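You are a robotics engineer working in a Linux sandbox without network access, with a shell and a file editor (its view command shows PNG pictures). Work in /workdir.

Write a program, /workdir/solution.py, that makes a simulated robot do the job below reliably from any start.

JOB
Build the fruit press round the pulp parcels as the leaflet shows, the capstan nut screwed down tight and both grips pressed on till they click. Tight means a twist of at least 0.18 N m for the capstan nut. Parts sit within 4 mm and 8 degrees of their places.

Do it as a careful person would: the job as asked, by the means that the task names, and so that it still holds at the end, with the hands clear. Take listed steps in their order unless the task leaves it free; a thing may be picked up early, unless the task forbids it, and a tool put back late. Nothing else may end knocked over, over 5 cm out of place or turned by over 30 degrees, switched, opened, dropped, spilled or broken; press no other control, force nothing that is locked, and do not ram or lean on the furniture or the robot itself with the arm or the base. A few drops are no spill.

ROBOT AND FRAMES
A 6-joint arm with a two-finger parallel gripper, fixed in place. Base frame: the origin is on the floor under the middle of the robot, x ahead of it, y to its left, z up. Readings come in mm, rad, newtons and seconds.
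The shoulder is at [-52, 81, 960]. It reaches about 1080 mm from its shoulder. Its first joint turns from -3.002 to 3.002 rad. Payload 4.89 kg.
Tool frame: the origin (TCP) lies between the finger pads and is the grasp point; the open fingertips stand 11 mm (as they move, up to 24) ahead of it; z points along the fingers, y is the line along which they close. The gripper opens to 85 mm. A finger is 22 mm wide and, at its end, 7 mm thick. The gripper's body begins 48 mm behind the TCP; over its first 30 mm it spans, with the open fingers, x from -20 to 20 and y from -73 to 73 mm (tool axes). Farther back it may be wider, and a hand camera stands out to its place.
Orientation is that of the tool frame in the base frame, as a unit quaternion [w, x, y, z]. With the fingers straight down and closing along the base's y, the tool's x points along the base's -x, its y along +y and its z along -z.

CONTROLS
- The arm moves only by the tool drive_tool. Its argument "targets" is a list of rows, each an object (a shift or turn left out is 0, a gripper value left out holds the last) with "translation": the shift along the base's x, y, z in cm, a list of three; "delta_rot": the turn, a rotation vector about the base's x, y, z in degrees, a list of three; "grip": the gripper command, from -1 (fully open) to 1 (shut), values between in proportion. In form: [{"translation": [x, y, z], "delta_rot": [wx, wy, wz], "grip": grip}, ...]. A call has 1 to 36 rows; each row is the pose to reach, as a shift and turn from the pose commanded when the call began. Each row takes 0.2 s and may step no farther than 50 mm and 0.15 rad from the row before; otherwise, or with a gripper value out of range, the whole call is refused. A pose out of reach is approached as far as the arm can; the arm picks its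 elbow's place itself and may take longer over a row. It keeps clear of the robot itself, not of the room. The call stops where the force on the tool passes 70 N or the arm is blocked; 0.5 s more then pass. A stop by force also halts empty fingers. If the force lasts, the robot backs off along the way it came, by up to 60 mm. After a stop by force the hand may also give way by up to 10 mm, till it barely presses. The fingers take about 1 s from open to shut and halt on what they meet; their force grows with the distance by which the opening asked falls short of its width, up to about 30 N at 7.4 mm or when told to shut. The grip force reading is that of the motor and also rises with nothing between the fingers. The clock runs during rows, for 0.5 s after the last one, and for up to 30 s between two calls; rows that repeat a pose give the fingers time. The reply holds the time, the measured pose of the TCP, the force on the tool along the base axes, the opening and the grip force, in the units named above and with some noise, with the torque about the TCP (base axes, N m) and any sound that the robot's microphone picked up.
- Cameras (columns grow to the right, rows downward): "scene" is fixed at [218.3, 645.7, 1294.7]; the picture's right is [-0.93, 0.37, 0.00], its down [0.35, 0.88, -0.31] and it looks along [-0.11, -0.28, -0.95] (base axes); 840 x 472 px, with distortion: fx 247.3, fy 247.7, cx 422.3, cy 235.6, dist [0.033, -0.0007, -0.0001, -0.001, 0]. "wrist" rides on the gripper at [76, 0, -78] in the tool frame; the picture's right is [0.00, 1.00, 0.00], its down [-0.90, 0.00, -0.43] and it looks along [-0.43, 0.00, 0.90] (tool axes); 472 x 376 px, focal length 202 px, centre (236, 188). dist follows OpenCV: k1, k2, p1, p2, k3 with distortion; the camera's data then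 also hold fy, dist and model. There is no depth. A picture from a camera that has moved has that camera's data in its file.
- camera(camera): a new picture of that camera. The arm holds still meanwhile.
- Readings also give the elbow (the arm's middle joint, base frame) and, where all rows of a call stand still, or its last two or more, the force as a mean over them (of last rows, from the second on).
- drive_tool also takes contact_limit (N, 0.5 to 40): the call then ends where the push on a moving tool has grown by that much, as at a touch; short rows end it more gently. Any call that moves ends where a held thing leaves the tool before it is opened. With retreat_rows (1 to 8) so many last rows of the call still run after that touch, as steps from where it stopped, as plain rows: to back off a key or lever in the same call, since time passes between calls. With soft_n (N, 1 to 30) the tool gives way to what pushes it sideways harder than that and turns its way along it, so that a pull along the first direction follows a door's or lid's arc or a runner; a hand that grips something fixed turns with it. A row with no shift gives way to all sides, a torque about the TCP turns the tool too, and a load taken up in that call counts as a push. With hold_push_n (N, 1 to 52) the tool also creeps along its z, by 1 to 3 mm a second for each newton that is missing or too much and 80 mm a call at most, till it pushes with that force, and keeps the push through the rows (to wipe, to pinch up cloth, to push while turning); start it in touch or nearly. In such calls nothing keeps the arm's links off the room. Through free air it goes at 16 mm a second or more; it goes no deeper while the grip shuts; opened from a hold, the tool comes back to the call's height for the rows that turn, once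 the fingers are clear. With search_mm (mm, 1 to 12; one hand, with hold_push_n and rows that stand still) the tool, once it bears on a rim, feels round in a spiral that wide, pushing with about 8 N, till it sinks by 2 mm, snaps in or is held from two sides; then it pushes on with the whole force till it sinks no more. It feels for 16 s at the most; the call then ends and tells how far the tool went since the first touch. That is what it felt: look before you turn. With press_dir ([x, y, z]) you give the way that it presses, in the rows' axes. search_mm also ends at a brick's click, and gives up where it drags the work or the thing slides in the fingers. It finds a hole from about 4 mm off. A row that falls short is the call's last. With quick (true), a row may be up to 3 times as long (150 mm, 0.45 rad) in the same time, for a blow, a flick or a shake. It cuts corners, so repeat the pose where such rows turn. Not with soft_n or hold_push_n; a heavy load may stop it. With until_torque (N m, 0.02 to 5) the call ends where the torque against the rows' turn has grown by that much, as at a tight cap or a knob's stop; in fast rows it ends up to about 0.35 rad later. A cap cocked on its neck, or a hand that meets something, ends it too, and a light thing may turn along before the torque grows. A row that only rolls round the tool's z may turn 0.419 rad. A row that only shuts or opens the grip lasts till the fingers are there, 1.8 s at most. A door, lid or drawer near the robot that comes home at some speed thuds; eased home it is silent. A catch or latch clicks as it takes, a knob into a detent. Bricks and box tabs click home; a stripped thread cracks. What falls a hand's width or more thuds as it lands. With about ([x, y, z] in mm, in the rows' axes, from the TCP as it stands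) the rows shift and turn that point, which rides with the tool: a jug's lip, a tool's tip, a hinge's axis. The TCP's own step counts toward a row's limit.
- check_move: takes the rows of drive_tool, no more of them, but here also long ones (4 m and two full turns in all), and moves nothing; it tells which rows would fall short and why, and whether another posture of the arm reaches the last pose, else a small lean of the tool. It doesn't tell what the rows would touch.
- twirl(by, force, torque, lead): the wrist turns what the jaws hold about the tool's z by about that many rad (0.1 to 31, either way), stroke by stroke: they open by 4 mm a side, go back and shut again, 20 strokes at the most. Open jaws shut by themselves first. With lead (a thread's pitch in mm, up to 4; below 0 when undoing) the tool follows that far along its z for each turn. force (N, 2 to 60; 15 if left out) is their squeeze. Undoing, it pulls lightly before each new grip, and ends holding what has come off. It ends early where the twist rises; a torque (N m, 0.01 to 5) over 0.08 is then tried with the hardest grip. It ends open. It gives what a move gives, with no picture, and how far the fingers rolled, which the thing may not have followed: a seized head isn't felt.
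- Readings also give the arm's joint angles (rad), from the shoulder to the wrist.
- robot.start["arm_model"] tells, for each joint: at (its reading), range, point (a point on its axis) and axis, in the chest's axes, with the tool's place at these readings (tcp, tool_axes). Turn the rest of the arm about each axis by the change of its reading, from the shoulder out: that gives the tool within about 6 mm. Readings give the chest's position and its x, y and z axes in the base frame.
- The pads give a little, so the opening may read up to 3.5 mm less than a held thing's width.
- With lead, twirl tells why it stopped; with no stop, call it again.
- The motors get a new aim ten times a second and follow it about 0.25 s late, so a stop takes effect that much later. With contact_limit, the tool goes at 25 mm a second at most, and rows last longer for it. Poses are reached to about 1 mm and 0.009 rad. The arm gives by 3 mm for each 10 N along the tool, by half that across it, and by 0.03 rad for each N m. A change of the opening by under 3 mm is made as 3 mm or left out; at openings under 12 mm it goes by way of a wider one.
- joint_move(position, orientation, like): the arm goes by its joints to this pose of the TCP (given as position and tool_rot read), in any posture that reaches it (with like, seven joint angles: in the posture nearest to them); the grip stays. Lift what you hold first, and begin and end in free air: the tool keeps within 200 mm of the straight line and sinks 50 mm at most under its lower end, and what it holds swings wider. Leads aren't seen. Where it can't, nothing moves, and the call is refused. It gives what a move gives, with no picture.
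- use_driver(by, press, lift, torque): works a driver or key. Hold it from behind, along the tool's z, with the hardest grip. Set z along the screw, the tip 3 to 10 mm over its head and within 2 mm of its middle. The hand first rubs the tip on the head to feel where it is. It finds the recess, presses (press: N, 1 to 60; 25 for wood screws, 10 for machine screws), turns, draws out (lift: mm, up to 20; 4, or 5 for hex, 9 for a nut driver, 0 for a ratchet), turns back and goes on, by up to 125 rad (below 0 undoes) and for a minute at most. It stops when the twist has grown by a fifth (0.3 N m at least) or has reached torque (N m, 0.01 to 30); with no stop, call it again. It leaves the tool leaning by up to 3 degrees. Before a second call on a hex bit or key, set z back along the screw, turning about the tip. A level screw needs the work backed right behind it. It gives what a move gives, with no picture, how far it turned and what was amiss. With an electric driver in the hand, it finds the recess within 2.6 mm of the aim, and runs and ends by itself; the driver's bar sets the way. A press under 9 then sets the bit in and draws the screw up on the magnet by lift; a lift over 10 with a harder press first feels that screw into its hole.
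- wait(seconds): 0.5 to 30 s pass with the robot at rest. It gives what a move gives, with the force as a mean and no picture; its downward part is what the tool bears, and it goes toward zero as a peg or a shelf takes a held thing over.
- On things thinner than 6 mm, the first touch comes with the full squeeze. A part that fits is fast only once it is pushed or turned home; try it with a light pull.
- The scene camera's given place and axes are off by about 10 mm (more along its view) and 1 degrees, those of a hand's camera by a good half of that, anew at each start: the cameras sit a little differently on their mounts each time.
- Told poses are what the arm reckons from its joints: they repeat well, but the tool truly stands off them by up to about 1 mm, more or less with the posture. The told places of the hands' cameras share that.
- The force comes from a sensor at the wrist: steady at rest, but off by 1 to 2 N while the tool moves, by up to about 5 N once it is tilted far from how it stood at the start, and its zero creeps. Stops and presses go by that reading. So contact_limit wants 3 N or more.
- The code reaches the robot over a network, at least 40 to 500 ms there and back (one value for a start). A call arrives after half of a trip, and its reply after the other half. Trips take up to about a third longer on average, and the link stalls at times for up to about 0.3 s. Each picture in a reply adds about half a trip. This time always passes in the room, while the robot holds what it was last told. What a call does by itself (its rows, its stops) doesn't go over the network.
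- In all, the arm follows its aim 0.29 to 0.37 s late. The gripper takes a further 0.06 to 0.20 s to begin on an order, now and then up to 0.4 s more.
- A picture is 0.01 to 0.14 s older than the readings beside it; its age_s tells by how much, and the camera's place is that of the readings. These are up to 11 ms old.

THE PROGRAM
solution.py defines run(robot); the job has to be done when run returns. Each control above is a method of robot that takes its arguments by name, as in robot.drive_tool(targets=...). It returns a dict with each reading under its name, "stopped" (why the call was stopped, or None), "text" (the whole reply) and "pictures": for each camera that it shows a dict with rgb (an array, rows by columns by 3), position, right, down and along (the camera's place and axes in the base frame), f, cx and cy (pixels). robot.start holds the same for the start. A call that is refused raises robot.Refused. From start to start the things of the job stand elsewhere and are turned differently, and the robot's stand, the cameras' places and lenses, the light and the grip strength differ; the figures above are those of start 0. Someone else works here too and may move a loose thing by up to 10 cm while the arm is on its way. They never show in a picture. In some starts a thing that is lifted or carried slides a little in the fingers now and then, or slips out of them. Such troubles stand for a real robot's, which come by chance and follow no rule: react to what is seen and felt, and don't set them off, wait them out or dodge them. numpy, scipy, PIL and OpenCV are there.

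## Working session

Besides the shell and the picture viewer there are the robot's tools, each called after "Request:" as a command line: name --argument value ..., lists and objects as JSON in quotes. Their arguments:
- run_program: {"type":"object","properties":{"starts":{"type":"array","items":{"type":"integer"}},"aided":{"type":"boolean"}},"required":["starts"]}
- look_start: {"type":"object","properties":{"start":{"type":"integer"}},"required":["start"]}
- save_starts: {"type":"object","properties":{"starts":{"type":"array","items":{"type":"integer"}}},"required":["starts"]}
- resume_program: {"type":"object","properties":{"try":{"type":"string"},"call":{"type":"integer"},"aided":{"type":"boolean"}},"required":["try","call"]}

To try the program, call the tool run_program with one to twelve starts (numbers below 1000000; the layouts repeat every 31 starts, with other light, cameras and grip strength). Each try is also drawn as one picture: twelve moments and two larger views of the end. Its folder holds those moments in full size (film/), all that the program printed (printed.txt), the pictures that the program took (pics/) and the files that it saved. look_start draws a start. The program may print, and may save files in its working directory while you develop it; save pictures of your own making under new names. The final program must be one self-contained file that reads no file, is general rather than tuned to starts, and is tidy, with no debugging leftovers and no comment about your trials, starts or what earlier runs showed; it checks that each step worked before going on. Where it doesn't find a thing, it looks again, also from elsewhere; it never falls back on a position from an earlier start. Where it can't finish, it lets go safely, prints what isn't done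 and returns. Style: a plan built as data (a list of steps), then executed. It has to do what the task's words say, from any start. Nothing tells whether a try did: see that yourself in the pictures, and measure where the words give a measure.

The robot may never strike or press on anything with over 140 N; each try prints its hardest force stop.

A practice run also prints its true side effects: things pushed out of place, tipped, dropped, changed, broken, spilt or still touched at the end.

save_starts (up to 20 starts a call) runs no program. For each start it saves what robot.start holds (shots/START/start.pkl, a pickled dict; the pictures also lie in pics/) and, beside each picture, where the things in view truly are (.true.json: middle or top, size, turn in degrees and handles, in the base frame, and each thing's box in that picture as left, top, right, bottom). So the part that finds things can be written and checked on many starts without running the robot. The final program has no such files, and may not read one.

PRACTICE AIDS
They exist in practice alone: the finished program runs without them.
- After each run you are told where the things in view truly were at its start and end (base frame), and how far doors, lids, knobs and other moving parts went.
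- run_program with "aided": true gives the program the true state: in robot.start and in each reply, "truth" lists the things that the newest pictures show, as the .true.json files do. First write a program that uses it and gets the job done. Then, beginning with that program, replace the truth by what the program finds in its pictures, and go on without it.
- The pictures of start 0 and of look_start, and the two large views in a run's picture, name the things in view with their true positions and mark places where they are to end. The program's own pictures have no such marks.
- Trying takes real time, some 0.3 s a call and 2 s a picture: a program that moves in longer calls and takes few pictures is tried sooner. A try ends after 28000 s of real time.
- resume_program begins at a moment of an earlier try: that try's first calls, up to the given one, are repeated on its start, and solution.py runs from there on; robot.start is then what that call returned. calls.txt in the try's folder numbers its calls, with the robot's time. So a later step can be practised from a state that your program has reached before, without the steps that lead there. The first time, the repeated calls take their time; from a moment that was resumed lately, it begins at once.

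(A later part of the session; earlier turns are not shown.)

```bash
cd /workdir; cat src/d_find.py
```

```text
# ---------------------------------------------------------------- finding parts in pictures

class Thing:
    """Something on the table or on the press, with the pose it is believed to have and the place it was fitted to."""

    def __init__(self, kind, pose, score=1.0):
        self.kind, self.pose, self.score = kind, pose, score
        self.shape, self.place = SHAPES[kind], np.eye(4)

    @property
    def middle(self):
        return apply(self.pose, self.shape.middle)

    @property
    def top(self):
        return apply(self.pose, self.shape.hull)[:, 2].max()

    @property
    def bottom(self):
        return apply(self.pose, self.shape.hull)[:, 2].min()

    @property
    def lean(self):
        """How far the part is tipped from the way it is laid out."""
        return np.arccos(min(1.0, self.pose[2, :3] @ lying(self.kind)[2, :3]))


def screens(things):
    return [(thing.shape, thing.pose) for thing in things]


def nudged(pose, dx, dy, dz, yaw, roll=0.0, pitch=0.0):
    moved = turn(roll, pitch, yaw) @ pose
    moved[:3, 3] = pose[:3, 3] + (dx, dy, dz)
    return moved


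def silhouette(view, solids, pose, corner=(0, 0), size=None):
    mask = np.zeros(view.rgb.shape[:2] if size is None else (size, size), np.float32)
    for solid in solids:
        outline = np.clip(view.project(apply(pose, solid)) - corner, -4000, 4000)
        cv2.fillConvexPoly(mask, cv2.convexHull((outline * 8).astype(np.int32)), 1.0, cv2.LINE_8, 3)
    return mask


def fringe(mask, width):
    return cv2.dilate(mask, cv2.getStructuringElement(cv2.MORPH_ELLIPSE, (2 * width + 1,) * 2)) - mask


def table_tint(view):
    """The commonest nearly grey tint in the picture, as log red/green and log green/blue."""
    logs = np.log(view.rgb[:230].reshape(-1, 3) + 4.0)
    tints = -np.diff(logs[(logs[:, 1] > 4.3) & (logs.max(1) < 5.5)])
    counts, bins, _ = np.histogram2d(*tints.T, bins=50, range=[(-0.25, 0.25)] * 2)
    peak = np.unravel_index(cv2.GaussianBlur(counts, None, 1.5).argmax(), counts.shape)
    return bins[list(peak)] + 0.005


class Finder:
    """Finds parts that rest on the table, by colour, outline and edges."""

    def __init__(self, table, tint):
        self.table, self.tint, self.top = table, tint, faces_of(arc(2000))

    def likeness(self, view, kind):
        """How much each pixel looks like the part, from 0 to 1, and NaN where the hand is in the way."""
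        if kind not in view.maps:
            logs = np.log(view.rgb.astype(np.float32) + 4)
            tint = -np.diff(logs) - self.tint.astype(np.float32)
            free = cv2.dilate(silhouette(view, hand_solids(view.opening)[:11], view.tool), np.ones((5, 5))) == 0
            grey = free & (np.abs(tint).max(-1) < 0.06) & (logs[..., 1] > 4.2)
            light = logs[..., 0] - (np.median(logs[..., 0][grey]) if grey.any() else 5.1)
            if kind == "table":
                like = (np.abs(tint).max(-1) < 0.11) & (light > -1.0)
            elif kind == "edge":
                slope = norm(cv2.morphologyEx(cv2.GaussianBlur(view.tones, None, 0.8), cv2.MORPH_GRADIENT, np.ones((3, 3))))
                like = cv2.GaussianBlur(cv2.dilate(np.clip(slope / 10 - 0.5, 0, 1), np.ones((3, 3))), None, 1.5)
            elif kind == "bore":
                dark = cv2.morphologyEx(light, cv2.MORPH_BLACKHAT, np.ones((21, 21)))
                plain = (np.abs(tint).max(-1) < 0.2) & (light > -0.55) & (dark < 0.15)
                like = np.clip(4 * dark - 0.6, 0, 1) * (cv2.blur(plain.astype(np.float32), (31, 31)) > 0.6)
            elif kind == "disc":
                dots = cv2.morphologyEx(light, cv2.MORPH_BLACKHAT, np.ones((7, 7)))
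                plain = (np.abs(cv2.blur(tint, (5, 5)) - (0.04, 0.01)).max(-1) < 0.09) & (cv2.blur(light, (7, 7)) > -0.6)
                like = np.clip(cv2.blur(cv2.dilate(dots, np.ones((7, 7))) * plain, (5, 5)) * 4 - 0.25, 0, 1)
            else:
                colour = np.dstack([tint, light])
                like = np.max([1 / (1 + ((((colour - mean) / spread) ** 2).sum(-1) / 6) ** 3)
                               for mean, spread in COLOURS[kind]], 0)
            view.maps[kind] = np.where(free, like, np.nan).astype(np.float32)
        return view.maps[kind]

    def at_points(self, views, kind, points):
        """The likeness at a grid of points in the room, averaged over the pictures that show them."""
        values = np.array([cv2.remap(self.likeness(view, kind), view.project(points).astype(np.float32), None,
                                     cv2.INTER_NEAREST, borderValue=np.nan) for view in views])
        return np.nansum(values, 0) / (np.isfinite(values).sum(0) + 0.3)

    def grid(self, centre, span, height, cell=3.0):
        steps = np.arange(-span, span, cell)
        x, y = np.meshgrid(centre[0] + steps, centre[1] + steps)
        return np.dstack([x, y, np.full_like(x, self.table + height)])

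    def resting(self, kind, point, yaw):
        return shift(point[0], point[1], self.table) @ turn(z=yaw) @ lying(kind)

    def find_top(self, views, centre):
        """Outlines the table top, so that the floor is not taken for a part."""
        points = self.grid(centre, 900, 0, 6.0)
        bare = cv2.morphologyEx((self.at_points(views, "table", points) > 0.6).astype(np.uint8), cv2.MORPH_OPEN, np.ones((5, 5)))
        _, labels, stats, _ = cv2.connectedComponentsWithStats(bare)
        if len(stats) > 1:
            outline = points[labels == 1 + stats[1:, cv2.CC_STAT_AREA].argmax(), :2].astype(np.float32)
            self.top = faces_of(cv2.approxPolyDP(cv2.convexHull(outline), 6, True)[:, 0])

    def likely_spots(self, views, kind, centre, span, count, heights=None):
        """The places where a patch of the part's colour and size stands out."""
        extent = np.ptp(apply(lying(kind), SHAPES[kind].corners), axis=0)
        size = 0.11 * np.sqrt(extent[0] * extent[1])
        points, patch = 0.0, -np.inf
        for height in heights or [{"pan": FLOOR, "disc": 3}.get(kind, 0.6 * extent[2])]:
            level = self.grid(centre, span, height)
            over_top = depth_outside([self.top], level[..., :2].reshape(-1, 2)).reshape(level.shape[:2]) < 0
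            like = (self.at_points(views, kind, level) * over_top).astype(np.float32)
            blob = cv2.GaussianBlur(like, None, size) - cv2.GaussianBlur(like, None, 2.2 * size)
            points, patch = np.where((blob > patch)[..., None], level, points), np.maximum(blob, patch)
        peaks = (patch >= cv2.dilate(patch, np.ones((int(3 * size),) * 2))) & (patch > 0.05)
        peaks &= norm(points[..., :2] - SHOULDER[:2]) < FARTHEST
        return points[peaks][np.argsort(-patch[peaks])][:count]

    def shown(self, view, kind, point):
        """The share of the point's surroundings that the picture shows."""
        around = np.asarray(point) + prism(arc(0.7 * SHAPES[kind].radius, count=13), 0)[None]
        return np.isfinite(cv2.remap(self.likeness(view, kind), view.project(around).astype(np.float32), None,
                                     cv2.INTER_NEAREST, borderValue=np.nan)).mean()

    def best_views(self, views, kind, point, least=0.6):
        """The pictures that show the surroundings of the point, the clearest first."""
        ranked = []
        for view in views:
            ray = view.camera[:3, 3] - point
            shown = self.shown(view, kind, point)
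            if shown > least:
                ranked.append((shown ** 3 * ray[2] / (ray @ ray), view))
        return [view for _, view in sorted(ranked, key=lambda entry: -entry[0])]

    def sweep(self, view, kind, point):
        """Slides and turns the part's outline over the picture near the point; gives the best distinct poses."""
        shape = SHAPES[kind]
        scale = view.focal / norm(view.camera[:3, 3] - point)
        centre = view.project(point).round()
        half, play = int(1.5 * shape.radius * scale) + 8, int((8 + 0.4 * min(shape.radius, 100)) * scale) + 2
        patch = cv2.warpAffine(self.likeness(view, kind), np.c_[np.eye(2), half + play - centre], (2 * (half + play) + 1,) * 2,
                               flags=cv2.INTER_NEAREST, borderValue=np.nan)
        patch = np.nan_to_num(patch, nan=0.3)
        repeats = 1 if kind in LYING else SYMMETRY.get(kind, 1)
        tries = []
        for yaw in np.arange(0, 2 * np.pi / repeats, 10 * DEG if repeats < ROUND else 7):
            pose = self.resting(kind, point, yaw)
            mask = silhouette(view, coloured(kind), pose, centre - half, 2 * half + 1)
            rim = fringe(mask, max(2, int(7 * scale)))
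            match = cv2.matchTemplate(patch, mask / (mask.sum() + 1) - rim / (rim.sum() + 1), cv2.TM_CCORR)
            _, score, _, spot = cv2.minMaxLoc(match)
            moved = view.on_level([centre, centre + spot - play], point[2])
            tries.append((score, shift(*moved[1] - moved[0]) @ pose))
        scores = np.array([score for score, _ in tries])
        peaks = np.flatnonzero((scores >= np.roll(scores, 1)) & (scores >= np.roll(scores, -1))
                               & (scores > max(0.25, scores.max() - 0.12)))
        return [tries[i][1] for i in sorted(peaks, key=lambda i: -scores[i])[:3]]

    def contrast(self, view, kind, pose):
        """How much more the inside of the part's outline looks like it than the fringe outside does."""
        if kind == "disc" and (view.camera - pose)[:3, 3] @ pose[:3, 2] < 0:
            kind = "bore"
        like, mask = self.likeness(view, kind), silhouette(view, coloured(kind), pose)
        inner, outer = (like[(area > 0) & np.isfinite(like)] for area in (mask, fringe(mask, 4)))
        return inner.mean() - outer.mean() if len(inner) and len(outer) else 0.0

    def rated(self, views, kind, pose):
        """The part that fits the pictures near this pose, scored by its edges and its colour."""
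        fitted, agreement, _ = refine(views, kind, pose, (8, 8, 0.7, 0.15), (6, 4, 3, 2, 1.5))
        if agreement < 0.6 and SHAPES[kind].radius > 50:
            fitted, agreement, _ = max((fitted, agreement, 0), refine(views, kind, pose, (14, 14, 0.7, 0.2), (15, 12, 9, 6, 3, 1.5)),
                                       key=lambda fit: fit[1])
        contrast = np.mean([self.contrast(view, kind, fitted) for view in views])
        return Thing(kind, fitted, agreement + 0.5 * contrast if agreement > 0.3 and contrast > 0.2 else 0.0)

    def best_fit(self, views, kind, poses):
        """The best scoring part near one of these poses or near a pose that looks like it."""
        best = max((self.rated(views, kind, pose) for pose in poses), key=lambda thing: thing.score)
        for _ in range(3 if best.score else 0):
            rivals = [self.rated(views, kind, best.pose @ change) for change in LOOKALIKES.get(kind, ())]
            rival = max([best] + rivals, key=lambda thing: thing.score)
            if rival is best:
                break
            best = rival
        return best

    def find(self, views, kind, centre, span, count=9):
        """Everything within the span of the centre that may be such a part, the likeliest first."""
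        found = []
        for spot in self.likely_spots(views, kind, centre, span, count):
            chosen = self.best_views(views, kind, spot)[:3]
            poses = self.sweep(chosen[0], kind, spot) if chosen else []
            if poses:
                found.append(self.best_fit(chosen, kind, poses))
        return sorted((thing for thing in found if thing.score > 0.55), key=lambda thing: -thing.score)

    def blank_out(self, view, kind, things):
        """Leaves the known things that have the part's colour out of the picture."""
        like = self.likeness(view, kind)
        for thing in things:
            mask = (silhouette(view, thing.shape.solids, thing.pose) > 0) & np.isfinite(like)
            if mask.any() and like[mask].mean() > 0.2:
                like[cv2.dilate(mask.astype(np.uint8), np.ones((5, 5))) > 0] = np.nan

    def match_outlines(self, view, kind, point, attitudes):
        """Slides the part's outline in each attitude over the picture; gives the scores and the rays to the best places."""
        shape, solids, half, play = SHAPES[kind], coloured(kind), 30, 14
        zoom = 22 * norm(view.camera[:3, 3] - point) / (view.focal * shape.radius)
        centre = view.project(point)
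        like = cv2.GaussianBlur(np.nan_to_num(self.likeness(view, kind), nan=0.3), None, 0.4 / zoom)
        patch = cv2.warpAffine(like, np.c_[zoom * np.eye(2), half + play - zoom * centre], (2 * (half + play) + 1,) * 2, borderValue=0.3)
        corners = (np.vstack(solids) - shape.middle) @ attitudes[:, :3, :3].transpose(0, 2, 1) + point
        outlines = (8 * np.clip(half + zoom * (view.project(corners) - centre), -500, 500)).astype(np.int32)
        splits, scores, pixels = np.cumsum([len(solid) for solid in solids])[:-1], [], []
        for outline in outlines:
            mask = np.zeros((2 * half + 1,) * 2, np.float32)
            for piece in np.split(outline, splits):
                cv2.fillConvexPoly(mask, cv2.convexHull(piece), 1.0, cv2.LINE_8, 3)
            rim = fringe(mask, 3)
            _, score, _, spot = cv2.minMaxLoc(cv2.matchTemplate(patch, mask / (mask.sum() + 1) - rim / (rim.sum() + 1), cv2.TM_CCORR))
            scores.append(score)
            pixels.append(centre + (np.array(spot) - play) / zoom)
        return np.array(scores), unit(view.on_level(pixels, 0.0) - view.camera[:3, 3])

    def tumbled_poses(self, views, kind, point):
        """Poses near the point, any side up, in which the part's outline matches the pictures; the best first."""
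        shape, rests = SHAPES[kind], rests_of(kind)
        ups = np.vstack([rests, directions(60)])
        if SYMMETRY.get(kind) == ROUND:
            ups = ups[np.unique(np.round(np.arccos(ups[:, 2]) / (10 * DEG)), return_index=True)[1]]
        attitudes = np.array([turn(z=yaw * DEG) @ levelling(up) for up in ups for yaw in range(0, 360, 15)])
        scores, rays = map(np.array, zip(*(self.match_outlines(view, kind, point, attitudes) for view in views)))
        eyes = np.array([view.camera[:3, 3] for view in views])[:, None, :, None]
        across = np.eye(3) - rays[..., None] * rays[..., None, :]
        middles = np.linalg.solve(across.sum(0) + 1e-3 * np.eye(3), (across @ eyes).sum(0) + 1e-3 * point[:, None])
        scores = scores.mean(0) - 0.5 * norm((across @ (middles - eyes))[..., 0]).mean(0) / shape.radius
        poses = []
        for index in np.argsort(-scores)[:150]:
            pose = tidiest(kind, shift(*middles[index, :, 0]) @ attitudes[index] @ shift(*-shape.middle))
            pose = raised(pose, max(0, self.table - apply(pose, shape.hull)[:, 2].min()))
            same = alike(kind, pose)
            if scores[index] > 0.15 and not any(near(one, other, np.inf, 20 * DEG) for one in same for other in poses[:12]):
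                poses.append(pose)
        return poses[:12]

    def upturned_discs(self, views, centre, span):
        """Poses of the disc, its plain side up, that put its bore on a dark spot and its rim on edges; the best first."""
        attitudes = np.array([inverse(levelling(axis)) for axis in directions(700) if axis[2] < -0.2])
        ranked = []
        for spot in self.likely_spots(views, "bore", centre, span, 25, range(28, 110, 8)):
            rims = spot + ring(58.5, 0) @ attitudes[:, :3, :3].transpose(0, 2, 1)
            scores = self.at_points(self.best_views(views, "bore", spot, 0.5)[:3] or views, "edge", rims).mean(1)
            ranked.append((scores.max(), shift(*spot) @ attitudes[scores.argmax()]))
        return [pose for score, pose in sorted(ranked, key=lambda entry: -entry[0])[:4] if score > 0.4]

    def rated_freely(self, views, kind, pose, known, spread=(6, 6, 6, 0.2, 0.2, 0.2), reaches=(8, 6, 4, 3, 2, 1.5)):
        """The part that fits the pictures near this pose, free to tip, scored by its edges and its colour."""
        shape = SHAPES[kind]
        middle = apply(pose, shape.middle)
        nearby = [other for other in known if norm(other.middle - middle) < other.shape.radius + shape.radius + 50]

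        def scene(x):
            return [(view, view.camera, shape, about(middle, twist(x)) @ pose, screens(nearby)) for view in views]
        x, agreement, _ = fit_edges(scene, spread, reaches)
        pose = about(middle, twist(x)) @ pose
        contrast = np.mean([self.contrast(view, kind, pose) for view in views])
        thing = Thing(kind, pose)
        sunk = max(0, self.table - 2 - thing.bottom)
        at_rest = thing.bottom < self.table + 6 and (rests_of(kind) @ pose[2, :3]).max() > np.cos(15 * DEG)
        steady = at_rest or any(touch(thing, other) for other in nearby)
        thing.score = agreement + 0.5 * contrast - 0.03 * sunk - (0 if steady else 0.25) if contrast > 0.15 else 0.0
        return thing

    def find_fallen(self, views, kind, centre, span, known):
        """The likeliest such part round the centre, whichever way it lies and whatever it lies on."""
        for view in views:
            self.blank_out(view, kind, known)
        found = [Thing(kind, np.eye(4), 0.0)]
        found += [self.rated_freely(self.best_views(views, kind, thing.middle, 0.2)[:3], kind, thing.pose, known)
                  for thing in self.find(views, kind, centre, span, 3) if kind != "staple"]
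        if kind == "disc":
            found += [self.rated_freely(views, kind, pose, known) for pose in self.upturned_discs(views, centre, span)]
        for spot in self.likely_spots(views, kind, centre, span, 4, (6, 20, 40, 65, 95, 125, 150, 175, 200)):
            chosen = self.best_views(views, kind, spot, 0.2)[:3]
            if len(chosen) > 1 and max(thing.score for thing in found) < 0.95:
                found += [self.rated_freely(chosen, kind, pose, known) for pose in self.tumbled_poses(chosen, kind, spot)]
        best = max(found, key=lambda thing: thing.score)
        for _ in range(3 if best.score else 0):
            rivals = [self.rated_freely(views, kind, best.pose @ change, known) for change in LOOKALIKES.get(kind, ())]
            best = max([best] + rivals, key=lambda thing: thing.score)
        best.pose = tidiest(kind, best.pose)
        if best.score and best.lean < 12 * DEG:
            level = about(best.middle, levelling(best.pose[:3, :3] @ lying(kind)[2, :3])) @ best.pose
            level = self.rated_freely(views, kind, level, known, (3, 3, 3, 1e-6, 1e-6, 0.1), (4, 3, 2, 1.5))
            best = level if level.score > best.score - 0.08 else best
        if best.bottom < self.table + 2.5:
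            best.pose = raised(best.pose, self.table - best.bottom)
        return best

    def find_leaflet(self, views, pan):
        """The leaflet's stand behind the pan, told by its three rows of four drawings."""
        out = bearing(pan[:3, 3])
        centre = pan[:3, 3] + 250 * np.array([np.cos(out), np.sin(out), 0])
        rows = [(back, cv2.GaussianBlur(self.at_points(views, "leaflet", self.grid(centre, 600, height, 6.0)), None, 1.5))
                for back, height in ((22, 41), (64, 119), (105, 195))]
        best = (0.2, None)
        for yaw in out + np.arange(-60, 61, 3) * DEG:
            total = np.zeros((100, 100))
            for back, like in rows:
                for side in range(-4, 5):
                    x, y = 50 + np.round(turn(z=yaw)[:2, :2] @ (back, 52.5 * side) / 6).astype(int)
                    total += like[y:y + 100, x:x + 100] * (1 / 12 if side % 2 else -1 / 15)
            if total.max() > best[0]:
                y, x = np.unravel_index(total.argmax(), total.shape)
                best = (total.max(), self.resting("leaflet", centre + (6 * x - 300, 6 * y - 300, 0), yaw))
        return None if best[1] is None else Thing("leaflet", best[1], best[0])


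def refine(views, kind, pose, spread, reaches, others=()):
    """Shifts a part and turns it (with four spreads, about the upright only) until its edges fit the pictures."""
    def scene(x):
        return [(view, view.camera, SHAPES[kind], nudged(pose, *x), others) for view in views]
    x, agreement, count = fit_edges(scene, spread, reaches)
    return nudged(pose, *x), agreement, count


def touch(one, other):
    """Whether two things are so close that one may be resting on the other."""
    return other.shape.skin_tree.query(apply(inverse(other.pose) @ one.pose, one.shape.skin[::2]))[0].min() < 7


def overlap(one, other):
    """Whether two things would take up the same room."""
    if norm(one.middle - other.middle) > one.shape.radius + other.shape.radius:
        return False
    return any((depth_outside(a.shape.faces, apply(inverse(a.pose) @ b.pose, b.shape.skin[::3])) < -1.5).mean() > 0.03
               for a, b in ((one, other), (other, one))) or norm(one.middle - other.middle) < 12


def choose(candidates, wanted, known):
    """Picks the best candidates, as many of each kind as are wanted, that leave room for each other."""
    chosen = []
    for thing in sorted(candidates, key=lambda thing: -thing.score):
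        if (sum(other.kind == thing.kind for other in chosen) < wanted.count(thing.kind)
                and not any(overlap(thing, other) for other in known + chosen)):
            chosen.append(thing)
    return chosen
```

```bash
cd /workdir; cat src/g_scene.py
```

```text
# ---------------------------------------------------------------- what the robot knows of the table

LOOSE_KINDS = ["disc", "rack", "plate", "nut"] + 2 * ["parcel", "half", "board", "block", "grip"]
TABLE_GUESS = 740.0
# The middle of the pads in the tool frame, and the same with z along the camera's line of sight.
PADS = shift(z=14.0)
SIGHT = PADS @ turn(y=-40 * DEG)


class Scene:
    """The press, the loose parts and the obstacles, kept up to date from the wrist camera."""

    def __init__(self, arm):
        self.arm, self.finder = arm, Finder(TABLE_GUESS, np.zeros(2))
        self.press, self.loose, self.obstacles, self.lost = [], [], [], []
        self.held, self.hold = None, None
        self.area = self.footprint = None
        self.press_astray = False

    @property
    def axis(self):
        """The pan's pose, which is the frame of the whole press."""
        return self.press[0].pose

    def things(self, without=None):
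        return [thing for thing in self.press + self.loose + self.obstacles if thing not in (without, self.held)]

    def room(self, without=None):
        return Room(self.finder.table, self.area, self.footprint, self.things(without))

    def bulk(self, opening):
        if self.held is None:
            return hand_bulk(round(opening))
        return Bulk(hand_solids(opening) + [apply(self.hold, self.held.shape.corners)])

    def go(self, goal, opening=None, high=False):
        """Travels clear of everything to the goal."""
        bulk = self.bulk(max(self.arm.opening, opening or 0))
        way = self.room().route(self.arm.aim, goal, bulk, self.held is not None and not high)
        if opening is not None and opening > self.arm.opening + 3:
            self.arm.move(way.pop(0))
        self.arm.move(*way, opening=opening, step=45.0 if self.held is None else 32.0)

    def overlook(self, point, aside=0.0, near=250.0, steep=68):
        """Takes a picture of the point from above."""
        room, bulk = self.room(), self.bulk(85.0)
        for distance, elevation, yaw in itertools.product((near, near + 70, near + 150), (steep, 55, 45), (0, 30, -30, 70, -70)):
            pose = self.arm.aimed_at(point, bearing(point) + aside + yaw * DEG, elevation * DEG, distance)
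            if Posture(pose).possible and room.gaps(pose, bulk).min() > 15 and room.arm_is_clear(pose):
                self.go(pose, None if self.held else 85.0)
                return self.arm.look()
        return self.overlook(point + (SHOULDER - point) * (0.06, 0.06, 0), aside, near, steep)

    # The press

    def over_press(self, point):
        return norm(point[:2] - self.axis[:2, 3]) < 100 and point[2] > self.axis[2, 3] + FLOOR - 5

    def on_press(self, kind):
        return [thing for thing in self.press if thing.kind == kind]

    def add_to_press(self, thing, place):
        thing.place = place
        self.loose.remove(thing)
        self.press.append(thing)

    def frame(self, carrier):
        """The frame for the places on the parts of this kind, which follows them where they sit a little off."""
        return mean_pose([thing.pose @ inverse(thing.place) for thing in self.on_press(carrier)])

    def spot_pan(self):
        """Looks round until the pan shows; gives its rough pose."""
        ahead = bearing(self.arm.tool[:3, 3])
        for aside in np.array([0, -35, 35, -70, 70]) * DEG:
            self.arm.move(hand_pose(polar(ahead + aside, 520, 1150), ahead + aside, 10 * DEG), opening=85.0)
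            view = self.arm.look()
            self.finder = Finder(TABLE_GUESS, table_tint(view))
            for spot in self.finder.likely_spots([view], "pan", polar(ahead + aside, 700, 0), 600, 2):
                if abs(wrap(bearing(spot) - ahead - aside)) < 40 * DEG:
                    self.arm.move(within_reach(self.arm.aimed_at(spot, bearing(spot), 72 * DEG, 370)))
                    view = self.arm.look()
                    self.finder = Finder(TABLE_GUESS, table_tint(view))
                    for pan in self.finder.find([view], "pan", spot, 150, 1):
                        return pan.pose
        raise Trouble("the pan was not found")

    def measure_pan(self, rough):
        """Looks at the pan from all round, which also tells how the camera sits; gives the pictures."""
        centre, views = rough[:3, 3] + 86 * UP, []
        for yaw, elevation, distance in ((0, 45, 290), (-80, 62, 260), (-160, 75, 260), (0, 88, 260), (140, 72, 260), (70, 58, 260)):
            self.arm.move(within_reach(self.arm.aimed_at(centre, bearing(centre) + yaw * DEG, elevation * DEG, distance)))
            views.append(self.arm.look())

        def calibrate(kind, pose, error, reaches):
            def scene(x):
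                return [(view, view.told @ error @ twist(x[:6]), SHAPES[kind], nudged(pose, *x[6:]), ()) for view in views]
            x, agreement, _ = fit_edges(scene, (6, 6, 6, 0.01, 0.01, 0.01, 10, 10, 4, 0.05), reaches)
            return nudged(pose, *x[6:]), error @ twist(x[:6]), agreement

        pose, error, _ = calibrate("bowl", rough, np.eye(4), (18, 15, 12, 10, 8, 6, 4, 3, 2))
        self.finder = Finder(pose[2, 3], np.median([table_tint(view) for view in views], 0))
        spout = apply(pose, [prism(arc(radius, -90, 267, 120), 57) for radius in (106, 112, 118)])
        redness = self.finder.at_points(views, "pan", spout).mean(0)
        pose = pose @ turn(z=3 * DEG * sum(np.roll(redness, k) for k in range(-2, 3)).argmax())
        pose, self.arm.mount_error, agreement = calibrate("pan", pose, error, (6, 4, 3, 2, 1.5, 1.5))
        if agreement < 0.5:
            raise Setback("the pan could not be measured")
        self.finder.table, self.press = pose[2, 3], [Thing("pan", pose)]
        return views

    def refit_press(self, view, spread=(1.5, 1.5, 0.4, 0.015), reaches=(4, 2.5, 1.5)):
        """Corrects the poses of the press and of each part on it from a picture; tells whether it may still be there."""
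        load = [(self.held.shape, view.tool @ self.hold)] if self.held else []

        def poses(x):
            change, own = nudged(self.axis, *x[:4]) @ inverse(self.axis), np.r_[0, 0, 0, x[4:]].reshape(-1, 3)
            return [nudged(change @ thing.pose, dx, dy, 0, yaw) for thing, (dx, dy, yaw) in zip(self.press, own)]

        def scene(x):
            placed = [(thing.shape, pose) for thing, pose in zip(self.press, poses(x))]
            return [(view, view.camera, *entry, [other for other in placed if other is not entry] + load) for entry in placed]

        x, agreement, count = fit_edges(scene, spread + (0.5, 0.5, 0.015) * (len(self.press) - 1), reaches)
        if agreement > 0.3:
            for thing, pose in zip(self.press, poses(x)):
                thing.pose = pose
        return agreement > 0.22 or count < 100

    def follow_press(self):
        """Finds the press again after it has been moved."""
        for aside in np.array([0, 60, -60]) * DEG:
            view = self.overlook(self.axis[:3, 3] + FLOOR * UP, aside, 370)
            if self.refit_press(view):
                self.press_astray = False
                return
            for pan in self.finder.find([view], "pan", self.axis[:3, 3], 150, 1):
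                turned = wrap(4 * (heading(pan.pose) - heading(self.axis))) / 4
                change = nudged(self.axis, *(pan.pose - self.axis)[:2, 3], 0, turned) @ inverse(self.axis)
                for thing in self.press:
                    thing.pose = change @ thing.pose
                self.refit_press(view, (6, 6, 0.4, 0.1), (10, 7, 4, 2.5, 1.5))
        raise Setback("the press was not found again")

    def refit_on_press(self, view, thing, starts=None, spread=(2.0, 2.0, 1.5, 0.04)):
        """Measures a part on the press; tells how well it fits the picture."""
        others = screens(self.things(thing))
        pose, agreement, _ = max((refine([view], thing.kind, start, spread, (6, 4, 2.5, 1.5), others)
                                  for start in starts or [thing.pose]), key=lambda fit: fit[1])
        if agreement > 0.35:
            thing.pose = pose
        return agreement

    def refit_nut(self, view, nut):
        """Finds how the nut is turned and how high it stands on the spindle."""
        starts = [self.axis @ shift(z=nut.pose[2, 3] - self.axis[2, 3]) @ turn(z=yaw * DEG) for yaw in range(0, 180, 9)]
        return self.refit_on_press(view, nut, starts, (0.7, 0.7, 3.0, 0.15)) > 0.35

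    # The loose parts

    def survey_views(self, rings):
        ahead, views = bearing(self.axis[:3, 3]), []
        for radius, tilt, angles in rings:
            for angle in ahead + np.array(angles) * DEG:
                pose = within_reach(hand_pose(polar(angle, radius, self.finder.table + 295), angle, tilt * DEG))
                self.go(pose, 85.0)
                views.append(self.arm.look())
        return views

    def take_stock(self, pan_views):
        """Finds the leaflet and all loose parts."""
        self.area = faces_of(arc(1200))
        views = self.survey_views(((640, -8, (38, 19, 0, -19, -38)), (860, -2, (-38, -19, 0, 19, 38))))
        self.finder.find_top(views, self.axis[:3, 3])
        leaflet = self.finder.find_leaflet(views + pan_views, self.axis)
        self.obstacles = [leaflet] if leaflet else []
        found = self.pick_out(views, LOOSE_KINDS)
        if sum(thing.score > 0.8 for thing in found) < len(LOOSE_KINDS):
            views += self.survey_views(((750, 0, (48, 28, 9, -9, -28, -45)), (540, -14, (-35, 0, 35))))
            found = self.pick_out(views, LOOSE_KINDS)
        self.loose = [thing for thing in found if thing.kind != "rack"]
        for rack in [thing for thing in found if thing.kind == "rack"]:
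            self.obstacles.append(Thing("holder", rack.pose))
            self.loose += [Thing("staple", rack.pose @ seat) for seat in RACK_SEATS]
        outlines = [apply(thing.pose, thing.shape.corners) for thing in found] + [apply(self.axis, ring(85, 0))]
        self.footprint = faces_of(np.vstack(outlines)[:, :2])
        self.area = faces_of(np.array([thing.middle for thing in found + self.press] + [SHOULDER])[:, :2])

    def pick_out(self, views, wanted, centre=None, span=700, without=None):
        centre = self.axis[:3, 3] if centre is None else centre
        candidates = [thing for kind in sorted(set(wanted)) for thing in self.finder.find(views, kind, centre, span)]
        return choose(candidates, wanted, self.things(without))

    def recheck(self, view, thing):
        """Fits a loose part to a new picture; tells whether it may still be there."""
        others = screens(other for other in self.things(thing) if gap(other.pose, thing.pose) < 260)
        standing = thing.lean < 0.02
        spread = (5, 5, 0.5, 0.1) if standing else (2, 2, 0.5, 0.06, 0.03, 0.03)
        starts = [thing.pose] + [thing.pose @ change for change in LOOKALIKES.get(thing.kind, ()) if standing]
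        pose, agreement, count = max((refine([view], thing.kind, start, spread, (8, 5, 3, 2, 1.5), others) for start in starts),
                                     key=lambda fit: fit[1])
        if agreement > 0.45:
            thing.pose = pose
        return agreement > (0.45 if standing else 0.3) or count < 20

    def watch_neighbours(self, view, thing):
        """Follows up the parts round this one that are plainly no longer where they were."""
        for other in self.loose:
            if other is not thing and other.kind != "staple" and gap(other.pose, thing.pose) < 230:
                if self.finder.best_views([view], other.kind, other.middle) and self.finder.contrast(view, other.kind, other.pose) < 0.2:
                    for seen in self.pick_out([view], [other.kind], other.middle, 130, other):
                        other.pose = seen.pose if seen.score > 0.85 else other.pose

    def mislay(self, thing):
        """Notes that the part has to be found anew."""
        for things in (self.press, self.loose):
            if thing in things:
                things.remove(thing)
                self.lost.append(thing)

    def parts(self, kind):
        """The loose parts of a kind that may be taken next; any that are missing are looked for first."""
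        if self.press_astray:
            self.follow_press()
        while self.lost:
            self.seek(self.lost[0].kind, [self.lost[0].middle])
            self.lost.pop(0)
        if not any(thing.kind == kind for thing in self.loose):
            self.seek(kind, [])
        things = [thing for thing in self.loose if thing.kind == kind]
        return [thing for thing in things if self.over_press(thing.middle)] or things

    def look_for(self, kind, point):
        """The likeliest such part round the point, from three pictures and, if they leave a doubt, three closer ones."""
        point = np.array([*point[:2], self.finder.table + (100 if norm(point[:2] - self.axis[:2, 3]) < 100 else 20)])
        views = [self.overlook(point, aside * DEG, 290, steep) for aside, steep in ((0, 68), (75, 55), (-75, 55))]
        if gap(shift(*point), self.axis) < 200:
            self.refit_press(views[0])
        thing = self.finder.find_fallen(views, kind, point, 240, self.things())
        if thing.score > 0.3 and (thing.score < 0.9 or norm(thing.middle[:2] - point[:2]) > 110):
            views = [self.overlook(thing.middle, aside * DEG, 230, steep) for aside, steep in ((0, 80), (110, 58), (-110, 58))]
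            closer = self.finder.find_fallen(views, kind, thing.middle, 70, self.things())
            thing = closer if closer.score > thing.score - 0.1 else thing
        return thing, views[0]

    def hiding_places(self, kind):
        """Places all over the table that show the part's colour, then the places that the pan hides."""
        views = self.survey_views(((640, -8, (38, 13, -13, -38)), (860, -2, (-38, -13, 13, 38))))
        for view in views:
            self.finder.blank_out(view, kind, self.things())
        if kind == "disc":
            yield from (pose[:3, 3] for pose in self.finder.upturned_discs(views, self.axis[:3, 3], 700)[:2])
        spots = self.finder.likely_spots(views, kind, self.axis[:3, 3], 700, 12, (6, 20, 45))
        yield from spots[depth_outside([self.footprint], spots[:, :2]) < 150][:4]
        yield from apply(self.axis, prism(np.vstack([(0, 0), arc(120, 0, 270, 4)]), 0))

    def seek(self, kind, points):
        """Looks for a part round these points, then all over the table, whichever way it lies."""
        finds = []
        for point in itertools.chain(points, self.hiding_places(kind)):
            finds.append(self.look_for(kind, point))
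            thing, view = max(finds, key=lambda find: find[0].score)
            if thing.score > max(0.6, 0.84 - 0.04 * len(finds)):
                self.loose.append(thing)
                self.watch_neighbours(view, thing)
                return
        raise Trouble(f"a {kind} was not found")

    # The part in the hand

    def refit_held(self, view):
        """Measures how the part sits in the fingers; tells whether it is there."""
        swivel = 0.08 if self.held.shape.radius < 35 else 0.03

        def fit(hold, reaches, depth=3.0, pitch=0.1):
            def moved(x):
                return SIGHT @ twist(x) @ inverse(SIGHT) @ hold
            x, agreement, _ = fit_edges(lambda x: [(view, view.camera, self.held.shape, view.tool @ moved(x), ())],
                                        (3, 0.6, depth, swivel, pitch, swivel), reaches)
            return agreement, moved(x), x

        agreement, hold, x = fit(self.hold, (7, 5, 3, 2, 1.5))
        if agreement < 0.55:
            down = -view.tool[2, :3]
            changes = [shift(*drop * down) @ turn(y=pitch * DEG) for drop in (0, 7) for pitch in (0, 9, -9, 20, -20, 33, -33)]
            changes += [turn(*yaw * DEG * down) for yaw in SWIVELS]
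            changes += [turn(*slant * DEG * unit(np.cross(LEFT, down))) for slant in SLANTS]
            changes += [turn(y=pitch * DEG) for pitch in (47, -47, 62, -62, 78, -78)]
            fits = [fit(PADS @ change @ inverse(PADS) @ self.hold, (14, 10, 7, 5, 3, 2, 1.5)) for change in changes]
            agreement, hold, _ = max([(agreement, hold, x)] + fits, key=lambda entry: entry[0])
        elif (np.abs(x[[0, 2, 4]]) < (1.5, 2.5, 0.05)).all():
            # It has not slid, so the grasp tells its distance and pitch better than the picture does.
            _, hold, _ = fit(self.hold, (4, 3, 2, 1.5), 0.35, 0.008)
        if agreement > 0.4:
            self.hold = hold
        return agreement > 0.4
```

```bash
cd /workdir; cat src/h_job.py
```

```text
# ---------------------------------------------------------------- the job

def both_sides(pose):
    return [pose, turn(z=np.pi) @ pose]


# The kind of part that carries a part, its places in that frame, the stations on its way down as (outward, upward)
# offsets, and the height over its place under which it counts as having gone in.
Seat = namedtuple("Seat", "carrier places stations entered")
SEATS = {
    "disc": Seat("pan", [shift(z=FLOOR)], [(0, 163), (0, 0)], 8.0),
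    "parcel": Seat("pan", both_sides(shift(0, 35.3, FLOOR + 3.5)), [(5, 66), (2, 7), (0, 0)], 6.0),
    "half": Seat("pan", both_sides(shift(0, 40, FLOOR)), [(3, 93), (1.5, 14), (0.6, 0)], 2.5),
    "staple": Seat("half", both_sides(shift(EYE_X, 0, FLOOR + EYE_TOP - PRONG) @ turn(z=np.pi / 2)), [(0, 36), (0, 0)], 9.0),
    "board": Seat("half", both_sides(shift(0, 29.5, 117.6)), [(9, 32), (0, 29), (0, 0)], 4.0),
    "block": Seat("board", both_sides(shift(24, 0, 147.4) @ turn(z=np.pi / 2)), [(1, 30), (0, 0)], 3.5),
    "plate": Seat("pan", [shift(z=171.7)], [(0, 48), (0, 0)], 6.0),
    "nut": Seat("pan", [shift(z=189.9)], [(0, 30), (0, 0)], 15.5),
    "grip": Seat("nut", both_sides(shift(PIN_X, 0, ARM_TOP)), [(0, 22), (0, 0)], 5.0),
}
TOUCH, FIRM, PULL = 6.0, 13.0, 18.0
NUDGES = [(0, 0), (0, 0), (0, 0)] + [tuple(point) for point in arc(1.8, 0, 300, 6)]
PITCH, TIGHT = 2.0, 0.32
GRIP_PUSHES = (14, 22, 31, 41, 52)


def sits_at(thing, place):
    count = SYMMETRY.get(thing.kind, 1)
    turned = 0 if count == ROUND else wrap(count * (heading(thing.pose) - heading(place))) / count
    return norm((thing.pose - place)[:3, 3]) < 3.2 and abs(turned) < 6.5 * DEG and thing.pose[2, 2] > np.cos(5 * DEG)


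class Job:
    """The steps of building the press."""

    def __init__(self, robot):
        self.arm = Arm(robot)
        self.scene = Scene(self.arm)
        self.part = None  # the part being worked on, whose pose is in doubt after a setback
        self.move = None  # the move being made
        self.failed = []  # the grasps of this step that did not get the part into its place

    def persist(self, action, *arguments):
        """Does a step, with further goes after setbacks."""
        self.failed, setbacks = [], set()
        for _ in range(20):
            try:
                action(self, *arguments)
                self.part = self.move = None
                return
            except Setback as setback:
                setbacks.add(str(setback))
                self.recover()
        raise Trouble("; ".join(sorted(setbacks)))

    def recover(self):
        """Gets back to an empty hand in free air."""
        arm, scene = self.arm, self.scene
        for tries_left in (3, 2, 1, 0):
            try:
                arm.rest()
                if scene.held and (arm.gripping or (self.move.width < 7 and not arm.dropped)):
                    (self.put_back if tries_left else self.let_go)()
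                elif scene.held:
                    scene.held.pose, scene.held = arm.tool @ scene.hold, None
                elif arm.gripping:
                    arm.set_opening(arm.opening + RELEASE_PLAY)
                self.rise(max(scene.finder.table + 105, lowest(arm.aim, arm.opening) + 20))
                break
            except Setback:
                continue
        if self.move:
            self.failed.append(self.move.grasp)
        scene.mislay(self.part)
        self.part = self.move = None

    # Planning

    def free_places(self, kind):
        places = [self.scene.frame(SEATS[kind].carrier) @ place for place in SEATS[kind].places]
        return [place for place in places if all(gap(thing.pose, place) > 15 for thing in self.scene.on_press(kind))]

    def wary(self, grasps):
        """The grasps, with a higher cost for those that have failed."""
        return [(cost + sum(near(grasp, other, 8, 20 * DEG) for other in self.failed) ** 2, grasp, width)
                for cost, grasp, width in grasps]

    def ways_to_fit(self, kind):
        """Moves towards fitting a part of this kind, from the most direct one on; some may be empty."""
        scene = self.scene
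        rooms = [(thing, scene.room(thing)) for thing in scene.parts(kind)]
        standing = [(thing, room) for thing, room in rooms if thing.lean < SLIGHT_LEAN]
        places = sorted(self.free_places(kind), key=lambda place: -distance_out(place[:3, 3]))
        # The far staple or grip goes first, as its place leaves the hand fewer ways to come.
        targets = [pose for place in places[:1 if kind in ("staple", "grip") else 2] for pose in alike(kind, place)]
        grasps = self.wary(grasps_of(kind))
        seating = [entry for entry in grasps if kind != "nut" or entry[1][2, 2] < -0.999]
        yield cheapest(best_transfer(room, thing, targets, seating) for thing, room in standing)
        pinches = [(thing, room, self.wary(pinches_of(thing, room.table))) for thing, room in rooms]
        if kind == "staple":
            targets = [pose for place in places for pose in alike(kind, place)]
            yield cheapest(best_pinch(room, thing, some, targets) for thing, room, some in pinches)
        else:
            yield cheapest(best_detour(room, thing, grasps, room.free_spots(kind), targets, seating) for thing, room in standing)
        yield cheapest(best_pinch(room, thing, some) for thing, room, some in pinches)
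        skewed = [(thing, room, self.wary(pinches_of(thing, room.table, SKEWS))) for thing, room in rooms]
        yield cheapest(best_pinch(room, thing, some) for thing, room, some in skewed)
        yield cheapest(self.best_clearing(thing, some + more) for (thing, _, some), (_, _, more) in zip(pinches, skewed))

    def best_clearing(self, wanted, pinches):
        """The easiest way to move aside a part that keeps the hand from the wanted one."""
        scene = self.scene
        others = [other for other in scene.loose if other is not wanted and other.kind != "staple" and other.lean < SLIGHT_LEAN]
        bare = scene.room().only([thing for thing in scene.things(wanted) if thing not in others])
        move, moves = best_pinch(bare, wanted, pinches), []
        if not move.thing:
            return move
        tool, opening = move.source @ move.grasp, opened(move.width)
        arm = [np.linspace(start, end, 9) for start, end, _ in Posture(tool).links]
        shunned = np.vstack(arm + [apply(tool, hand_bulk(round(opening)).corners)])[:, :2]

        def in_the_way(thing):
            return bare.only([thing]).crowding(tool, opening, back=move.back) == np.inf

        for other in filter(in_the_way, others):
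            room = scene.room(other)
            spots = (spot for spot in room.free_spots(other.kind, shunned) if not in_the_way(Thing(other.kind, spot)))
            moves.append(best_detour(room, other, self.wary(grasps_of(other.kind)), spots))
        return cheapest(moves)

    def choose_move(self, kind):
        """The most direct move that is not too hard, else the easiest one."""
        moves = []
        for move in self.ways_to_fit(kind):
            moves.append(move._replace(cost=move.cost + 3 * len(moves)))
            if cheapest(moves).cost < 20 + 4 * len(moves):
                break
        if not cheapest(moves).thing:
            raise Trouble(f"there is no way to take hold of the {kind}")
        return cheapest(moves)

    # Handling

    def reach_for(self, thing, tool, opening, back=STRAIGHT_UP):
        """Looks at a part once more and brings the hand to this pose by it."""
        arm, scene, planned = self.arm, self.scene, thing.pose
        outside = shift(*back) @ tool
        hover = max(8, thing.top + 22 - lowest(outside, opening))
        wide = scene.room().gaps(raised(outside, hover), hand_bulk(85)).min() > 10
        scene.go(within_reach(raised(outside, hover)), 85.0 if wide else opening)
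        view = arm.look()
        if not scene.recheck(view, thing):
            self.part = thing
            raise Setback(f"the {thing.kind} was not where it had been")
        scene.watch_neighbours(view, thing)
        change = thing.pose @ inverse(planned)
        change = raised(change, max(0, scene.finder.table + 2 - lowest(change @ tool, opening)))
        tool, outside = change @ tool, shift(*back) @ change @ tool
        if not near(thing.pose, planned, 7, 0.15) or scene.room(thing).crowding(tool, opening, 1.0, back) == np.inf:
            self.move = None
            raise Setback(f"the {thing.kind} needs another grasp")
        self.part = thing
        arm.move(within_reach(raised(outside, hover - 8)), opening=opening)
        if back.any() and arm.feel(outside, TOUCH, slow_end=0):
            raise Setback(f"the hand met something on its way down to the {thing.kind}")
        if arm.feel(tool, TOUCH, slow_end=0):
            if back.any():
                arm.move(outside, step=10.0)
            raise Setback(f"the hand met something on its way in to the {thing.kind}")

    def take(self, move):
        """Picks a part up."""
        arm, scene, thing, self.move = self.arm, self.scene, move.thing, move
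        self.reach_for(thing, move.source @ move.grasp, opened(move.width), move.back)
        arm.set_opening(0.0)
        if not (self.has_hold() and arm.opening < move.width + 6):
            arm.set_opening(opened(move.width))
            arm.move(shift(*move.back) @ arm.aim, step=10.0)
            raise Setback(f"the fingers missed the {thing.kind}")
        scene.held, scene.hold, arm.clicks, arm.dropped = thing, inverse(move.grasp), 0, False
        self.move = move._replace(source=shift(*move.out[:2]) @ arm.aim @ scene.hold)
        for offset in (move.out, max(0, 25 - move.out[2]) * UP):
            if offset.any() and arm.feel(within_reach(shift(*offset) @ arm.aim), PULL, slow_end=0):
                self.move = move._replace(source=arm.aim @ scene.hold)
                raise Setback(f"the {thing.kind} did not come up with the hand")
        self.check_hold()

    def has_hold(self):
        return self.arm.opening > 0.4 * self.move.width - 2

    def check_hold(self):
        """Measures how the part sits in the hand; gives the picture."""
        view = self.arm.look()
        if not (self.has_hold() and self.scene.refit_held(view)):
            raise Setback(f"the {self.scene.held.kind} has slipped")
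        self.move = self.move._replace(width=min(self.move.width, self.arm.opening + 3.5))
        return view

    def rise(self, level):
        """Goes straight up till the fingertips are at this level."""
        lack = level - lowest(self.arm.aim, self.arm.opening)
        if lack > 0:
            self.arm.move(within_reach(raised(self.arm.aim, lack)), step=10.0)

    def let_go(self):
        """Opens the fingers a little and draws clear of the part."""
        arm, scene = self.arm, self.scene
        thing, scene.held = scene.held, None
        thing.pose = arm.tool @ scene.hold
        opening = opened(max(arm.opening, self.move.width), RELEASE_PLAY)
        arm.set_opening(opening)
        back = withdrawal(thing.kind, thing.pose, inverse(scene.hold), opening)
        if back.any():
            arm.feel(shift(*back) @ arm.aim, TOUCH, slow_end=0)
        self.rise(thing.top + 25)
        return thing

    def put_down(self, spot):
        """Sets the part in the hand on the table, at this spot if the hand can get there."""
        arm, scene = self.arm, self.scene
        thing, room, grasp = scene.held, scene.room(), inverse(scene.hold)
        tool, opening = spot @ grasp, opened(self.move.width, RELEASE_PLAY)
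        if awkwardness(tool) + room.crowding(tool, opening, 0.5, withdrawal(thing.kind, spot, grasp, opening)) == np.inf:
            spot = best_release(room, thing, grasp, self.move.width)[1]
            if spot is None:
                raise Setback(f"there is no room to put the {thing.kind} down")
        scene.go(within_reach(raised(spot, 25) @ grasp))
        seen = scene.refit_held(arm.look())
        if seen:
            arm.move(raised(spot, 14) @ inverse(scene.hold))
        arm.feel(raised(spot, -3) @ inverse(scene.hold), TOUCH, slow_end=10)
        if arm.dropped or not self.has_hold():
            raise Setback(f"the {thing.kind} has slipped")
        self.let_go().pose = spot
        if not seen or thing.lean > 0.02 or thing.bottom > room.table + 1:
            scene.mislay(thing)

    def put_back(self):
        """Takes the part in the hand back to where it came from."""
        taken_at = self.move.source @ self.move.grasp
        self.scene.go(within_reach(raised(taken_at, 25 + self.scene.held.shape.radius)), high=True)
        self.arm.feel(raised(taken_at, -1), TOUCH, slow_end=12)
        self.let_go()

    # Fitting

    def lower_into(self, place):
        """Brings the part in the hand down into its place on the press; gives that place in its carrier's frame."""
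        arm, scene = self.arm, self.scene
        kind, opening = scene.held.kind, opened(self.move.width, RELEASE_PLAY)
        carrier, _, stations, entered = SEATS[kind]
        local = inverse(scene.frame(carrier)) @ place

        def tool_at(outward, upward, nudge=(0, 0)):
            spot = scene.frame(carrier) @ local
            out = (spot - scene.axis)[:2, 3] / max(1.0, gap(spot, scene.axis))
            return shift(*outward * out + nudge, upward) @ spot @ inverse(scene.hold)

        def height():
            return (arm.tool @ scene.hold - scene.frame(carrier) @ local)[2, 3]

        scene.go(tool_at(stations[0][0], stations[0][1] + 8))
        for attempt, nudge in enumerate(NUDGES):
            if not scene.refit_press(self.check_hold()):
                scene.press_astray = True
                raise Setback("the press was not where it had been")
            room = scene.room()
            if room.crowding(tool_at(0, 0), opening, -0.7) == np.inf:
                _, place = room.easiest(alike(kind, scene.frame(carrier) @ local), inverse(scene.hold), opening)
                if place is None:
                    raise Setback(f"the {kind} has turned too far in the fingers")
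                local = inverse(scene.frame(carrier)) @ place
                scene.go(tool_at(stations[0][0], stations[0][1] + 8))
                continue
            arm.move(tool_at(*stations[0], nudge))
            if not any(arm.feel(tool_at(*station, nudge), TOUCH, slow_end=0) for station in stations[1:-1]):
                arm.feel(tool_at(stations[-1][0], -3, nudge), TOUCH, slow_start=12 if len(stations) == 2 else 6, slow_end=8)
            if not arm.dropped and height() > entered and attempt in (1, 4):
                arm.press_down(FIRM, search_mm=3)
            if not arm.dropped and height() > (entered if kind == "nut" else 2.5):
                arm.feel(raised(arm.aim, -4 - height()), FIRM, slow_start=6, slow_end=8)
            if arm.dropped or not self.has_hold():
                raise Setback(f"the {kind} has slipped")
            if height() < entered:
                return local
            arm.move(raised(arm.aim, stations[0][1] + 3 - height()), step=10.0)
        raise Setback(f"the {kind} does not go into its place")

    def bring(self, kind):
        """Fetches a part and lowers it into its place, which it gives in its carrier's frame; the part is still held."""
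        for _ in range(6):
            self.part = self.move = None
            move = self.choose_move(kind)
            self.take(move)
            if self.scene.over_press(move.target[:3, 3]):
                return self.lower_into(move.target)
            self.put_down(move.target)
            self.failed.append(move.grasp)
        raise Setback(f"the {kind} could not be brought to the press")

    def leave(self, local):
        """Leaves the part in the hand at its place on the press."""
        thing = self.let_go()
        thing.pose = self.scene.frame(SEATS[thing.kind].carrier) @ local
        self.scene.add_to_press(thing, local)
        return thing

    def sits_right(self, thing):
        """Looks from up to three sides whether the part sits at its place."""
        scene = self.scene
        for aside in np.array([0, 65, -65]) * DEG:
            view = scene.overlook(thing.middle, aside, 230)
            scene.refit_press(view)
            place = scene.frame(SEATS[thing.kind].carrier) @ thing.place
            agreement = scene.refit_on_press(view, thing, [place])
            if agreement < 0.55:
                agreement = scene.refit_on_press(view, thing, [raised(place, up) for up in (0, 5, 10, 16)], (4, 4, 3, 0.1))
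            if agreement > 0.45 and sits_at(thing, place):
                thing.pose = raised(thing.pose, (place - thing.pose)[2, 3])
                return True
        return False

    def reach_hub(self, nut):
        """Brings the open fingers round the nut's hub, across its arms."""
        def tool():
            return raised(min((pose @ grasps_of("nut")[0][1] for pose in alike("nut", nut.pose)), key=awkwardness), 1)
        self.scene.go(raised(tool(), 65), opened(HOLDS["nut"][0]))
        self.scene.refit_press(self.arm.look())
        self.arm.move(raised(tool(), 30))
        if self.arm.feel(tool(), TOUCH, slow_end=0):
            raise Setback("the hand met something on its way down to the nut")

    def look_at_nut(self, nut):
        self.rise(nut.top + 25)
        view = self.scene.overlook(nut.middle, near=200)
        self.scene.refit_nut(view, nut)
        self.scene.refit_press(view)
        return self.scene.refit_nut(view, nut)

    # The steps

    def look_round(self):
        self.scene.take_stock(self.scene.measure_pan(self.scene.spot_pan()))

    def fit(self, kind):
        """Puts a part in its place on the press, unless one is found sitting there already."""
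        scene = self.scene
        for thing, place in itertools.product(scene.parts(kind), self.free_places(kind)):
            if sits_at(thing, place):
                place = max(alike(kind, place), key=lambda same: same[:3, 0] @ thing.pose[:3, 0])
                thing.pose = shift(*thing.pose[:2, 3], place[2, 3]) @ turn(z=heading(thing.pose))
                scene.add_to_press(thing, inverse(scene.frame(SEATS[kind].carrier)) @ place)
                return
        if not self.sits_right(self.leave(self.bring(kind))):
            raise Setback(f"the {kind} does not stay in its place")

    def screw_down_nut(self):
        """Sets the nut on the spindle, if it is not there yet, and twirls it till it is tight on the plate."""
        arm, scene = self.arm, self.scene
        for nut in scene.on_press("nut"):
            if not self.look_at_nut(nut):
                self.part = nut
                raise Setback("the nut is not on the spindle")
            self.reach_hub(nut)
        if not scene.on_press("nut"):
            self.bring("nut")
            scene.held.pose = arm.tool @ scene.hold
            scene.add_to_press(scene.held, np.eye(4))
            scene.held = self.part = None
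        nut, seat = scene.on_press("nut")[0], (scene.axis @ SEATS["nut"].places[0])[2, 3]
        over_nut = (arm.tool - nut.pose)[2, 3]
        for _ in range(6):
            level = arm.tool[2, 3]
            tight = arm.twirl(by=19, lead=PITCH, torque=TIGHT)
            nut.pose = raised(nut.pose, arm.tool[2, 3] - level)
            seen = scene.refit_nut(arm.look(), nut)
            if not seen or (tight and nut.pose[2, 3] - seat < 3):
                break
            if tight:
                arm.twirl(by=-5, lead=-PITCH)
            else:
                arm.move(raised(arm.aim, min(0, nut.pose[2, 3] + over_nut + 1 - arm.aim[2, 3])))
        if not (self.look_at_nut(nut) and tight and nut.pose[2, 3] - seat < 3):
            raise Setback("the nut does not come down tight on the plate")

    def press_on_grip(self):
        """Sets a grip on a pin and presses on its top till it clicks."""
        arm, scene = self.arm, self.scene
        grip = self.leave(self.bring("grip"))
        top = np.array([*grip.pose[:2, 3], grip.top])
        tool = hand_pose(top - lowest(FINGERS_DOWN, 0.0) * UP, bearing(top))
        scene.go(raised(tool, 22), 85.0)
        view = arm.look()
        scene.refit_press(view)
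        scene.refit_on_press(view, grip)
        tool[:2, 3] = grip.pose[:2, 3]
        arm.set_opening(0.0)
        arm.move(raised(tool, 12))
        touching = arm.feel(raised(tool, -6), TOUCH, slow_end=12)
        for force in GRIP_PUSHES:
            if touching and not arm.clicks:
                arm.press_down(force)
        self.rise(grip.top + 25)
        if not arm.clicks:
            raise Setback("the grip did not click")

    def check_nut(self):
        """Twists the nut once more, in case the work on the grips has loosened it."""
        arm, scene = self.arm, self.scene
        nut = scene.on_press("nut")[0]
        self.reach_hub(nut)
        arm.set_opening(0.0)
        before = arm.tool
        tight = not arm.follow([arm.aim @ turn(z=0.015 * (row + 1)) for row in range(36)], until_torque=TIGHT)
        for thing in [nut] + scene.on_press("grip"):
            thing.pose = about(nut.pose[:3, 3], turn(z=heading(arm.tool @ inverse(before)))) @ thing.pose
        arm.set_opening(opened(HOLDS["nut"][0], RELEASE_PLAY))
        self.rise(nut.top + 110)
        if not tight:
            raise Setback("the nut has come loose")


PLAN = [
    ("find the pan and the parts", Job.look_round),
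    ("drain disc over the spindle", Job.fit, "disc"),
    ("first pulp parcel", Job.fit, "parcel"),
    ("second pulp parcel", Job.fit, "parcel"),
    ("first basket half", Job.fit, "half"),
    ("second basket half", Job.fit, "half"),
    ("first locking staple", Job.fit, "staple"),
    ("second locking staple", Job.fit, "staple"),
    ("first pressing board", Job.fit, "board"),
    ("second pressing board", Job.fit, "board"),
    ("first pressing block", Job.fit, "block"),
    ("second pressing block", Job.fit, "block"),
    ("pressure plate", Job.fit, "plate"),
    ("capstan nut screwed down tight", Job.screw_down_nut),
    ("first grip pressed on", Job.press_on_grip),
    ("second grip pressed on", Job.press_on_grip),
    ("check that the nut is still tight", Job.check_nut),
]


def run(robot):
    job = Job(robot)
    for number, (_, action, *arguments) in enumerate(PLAN):
        try:
            job.persist(action, *arguments)
        except (Trouble, robot.Refused) as trouble:
            job.recover()
            print("Stopped:", trouble)
            print("Not done:", "; ".join(step[0] for step in PLAN[number:]))
            return
    print("The press is built.")
```

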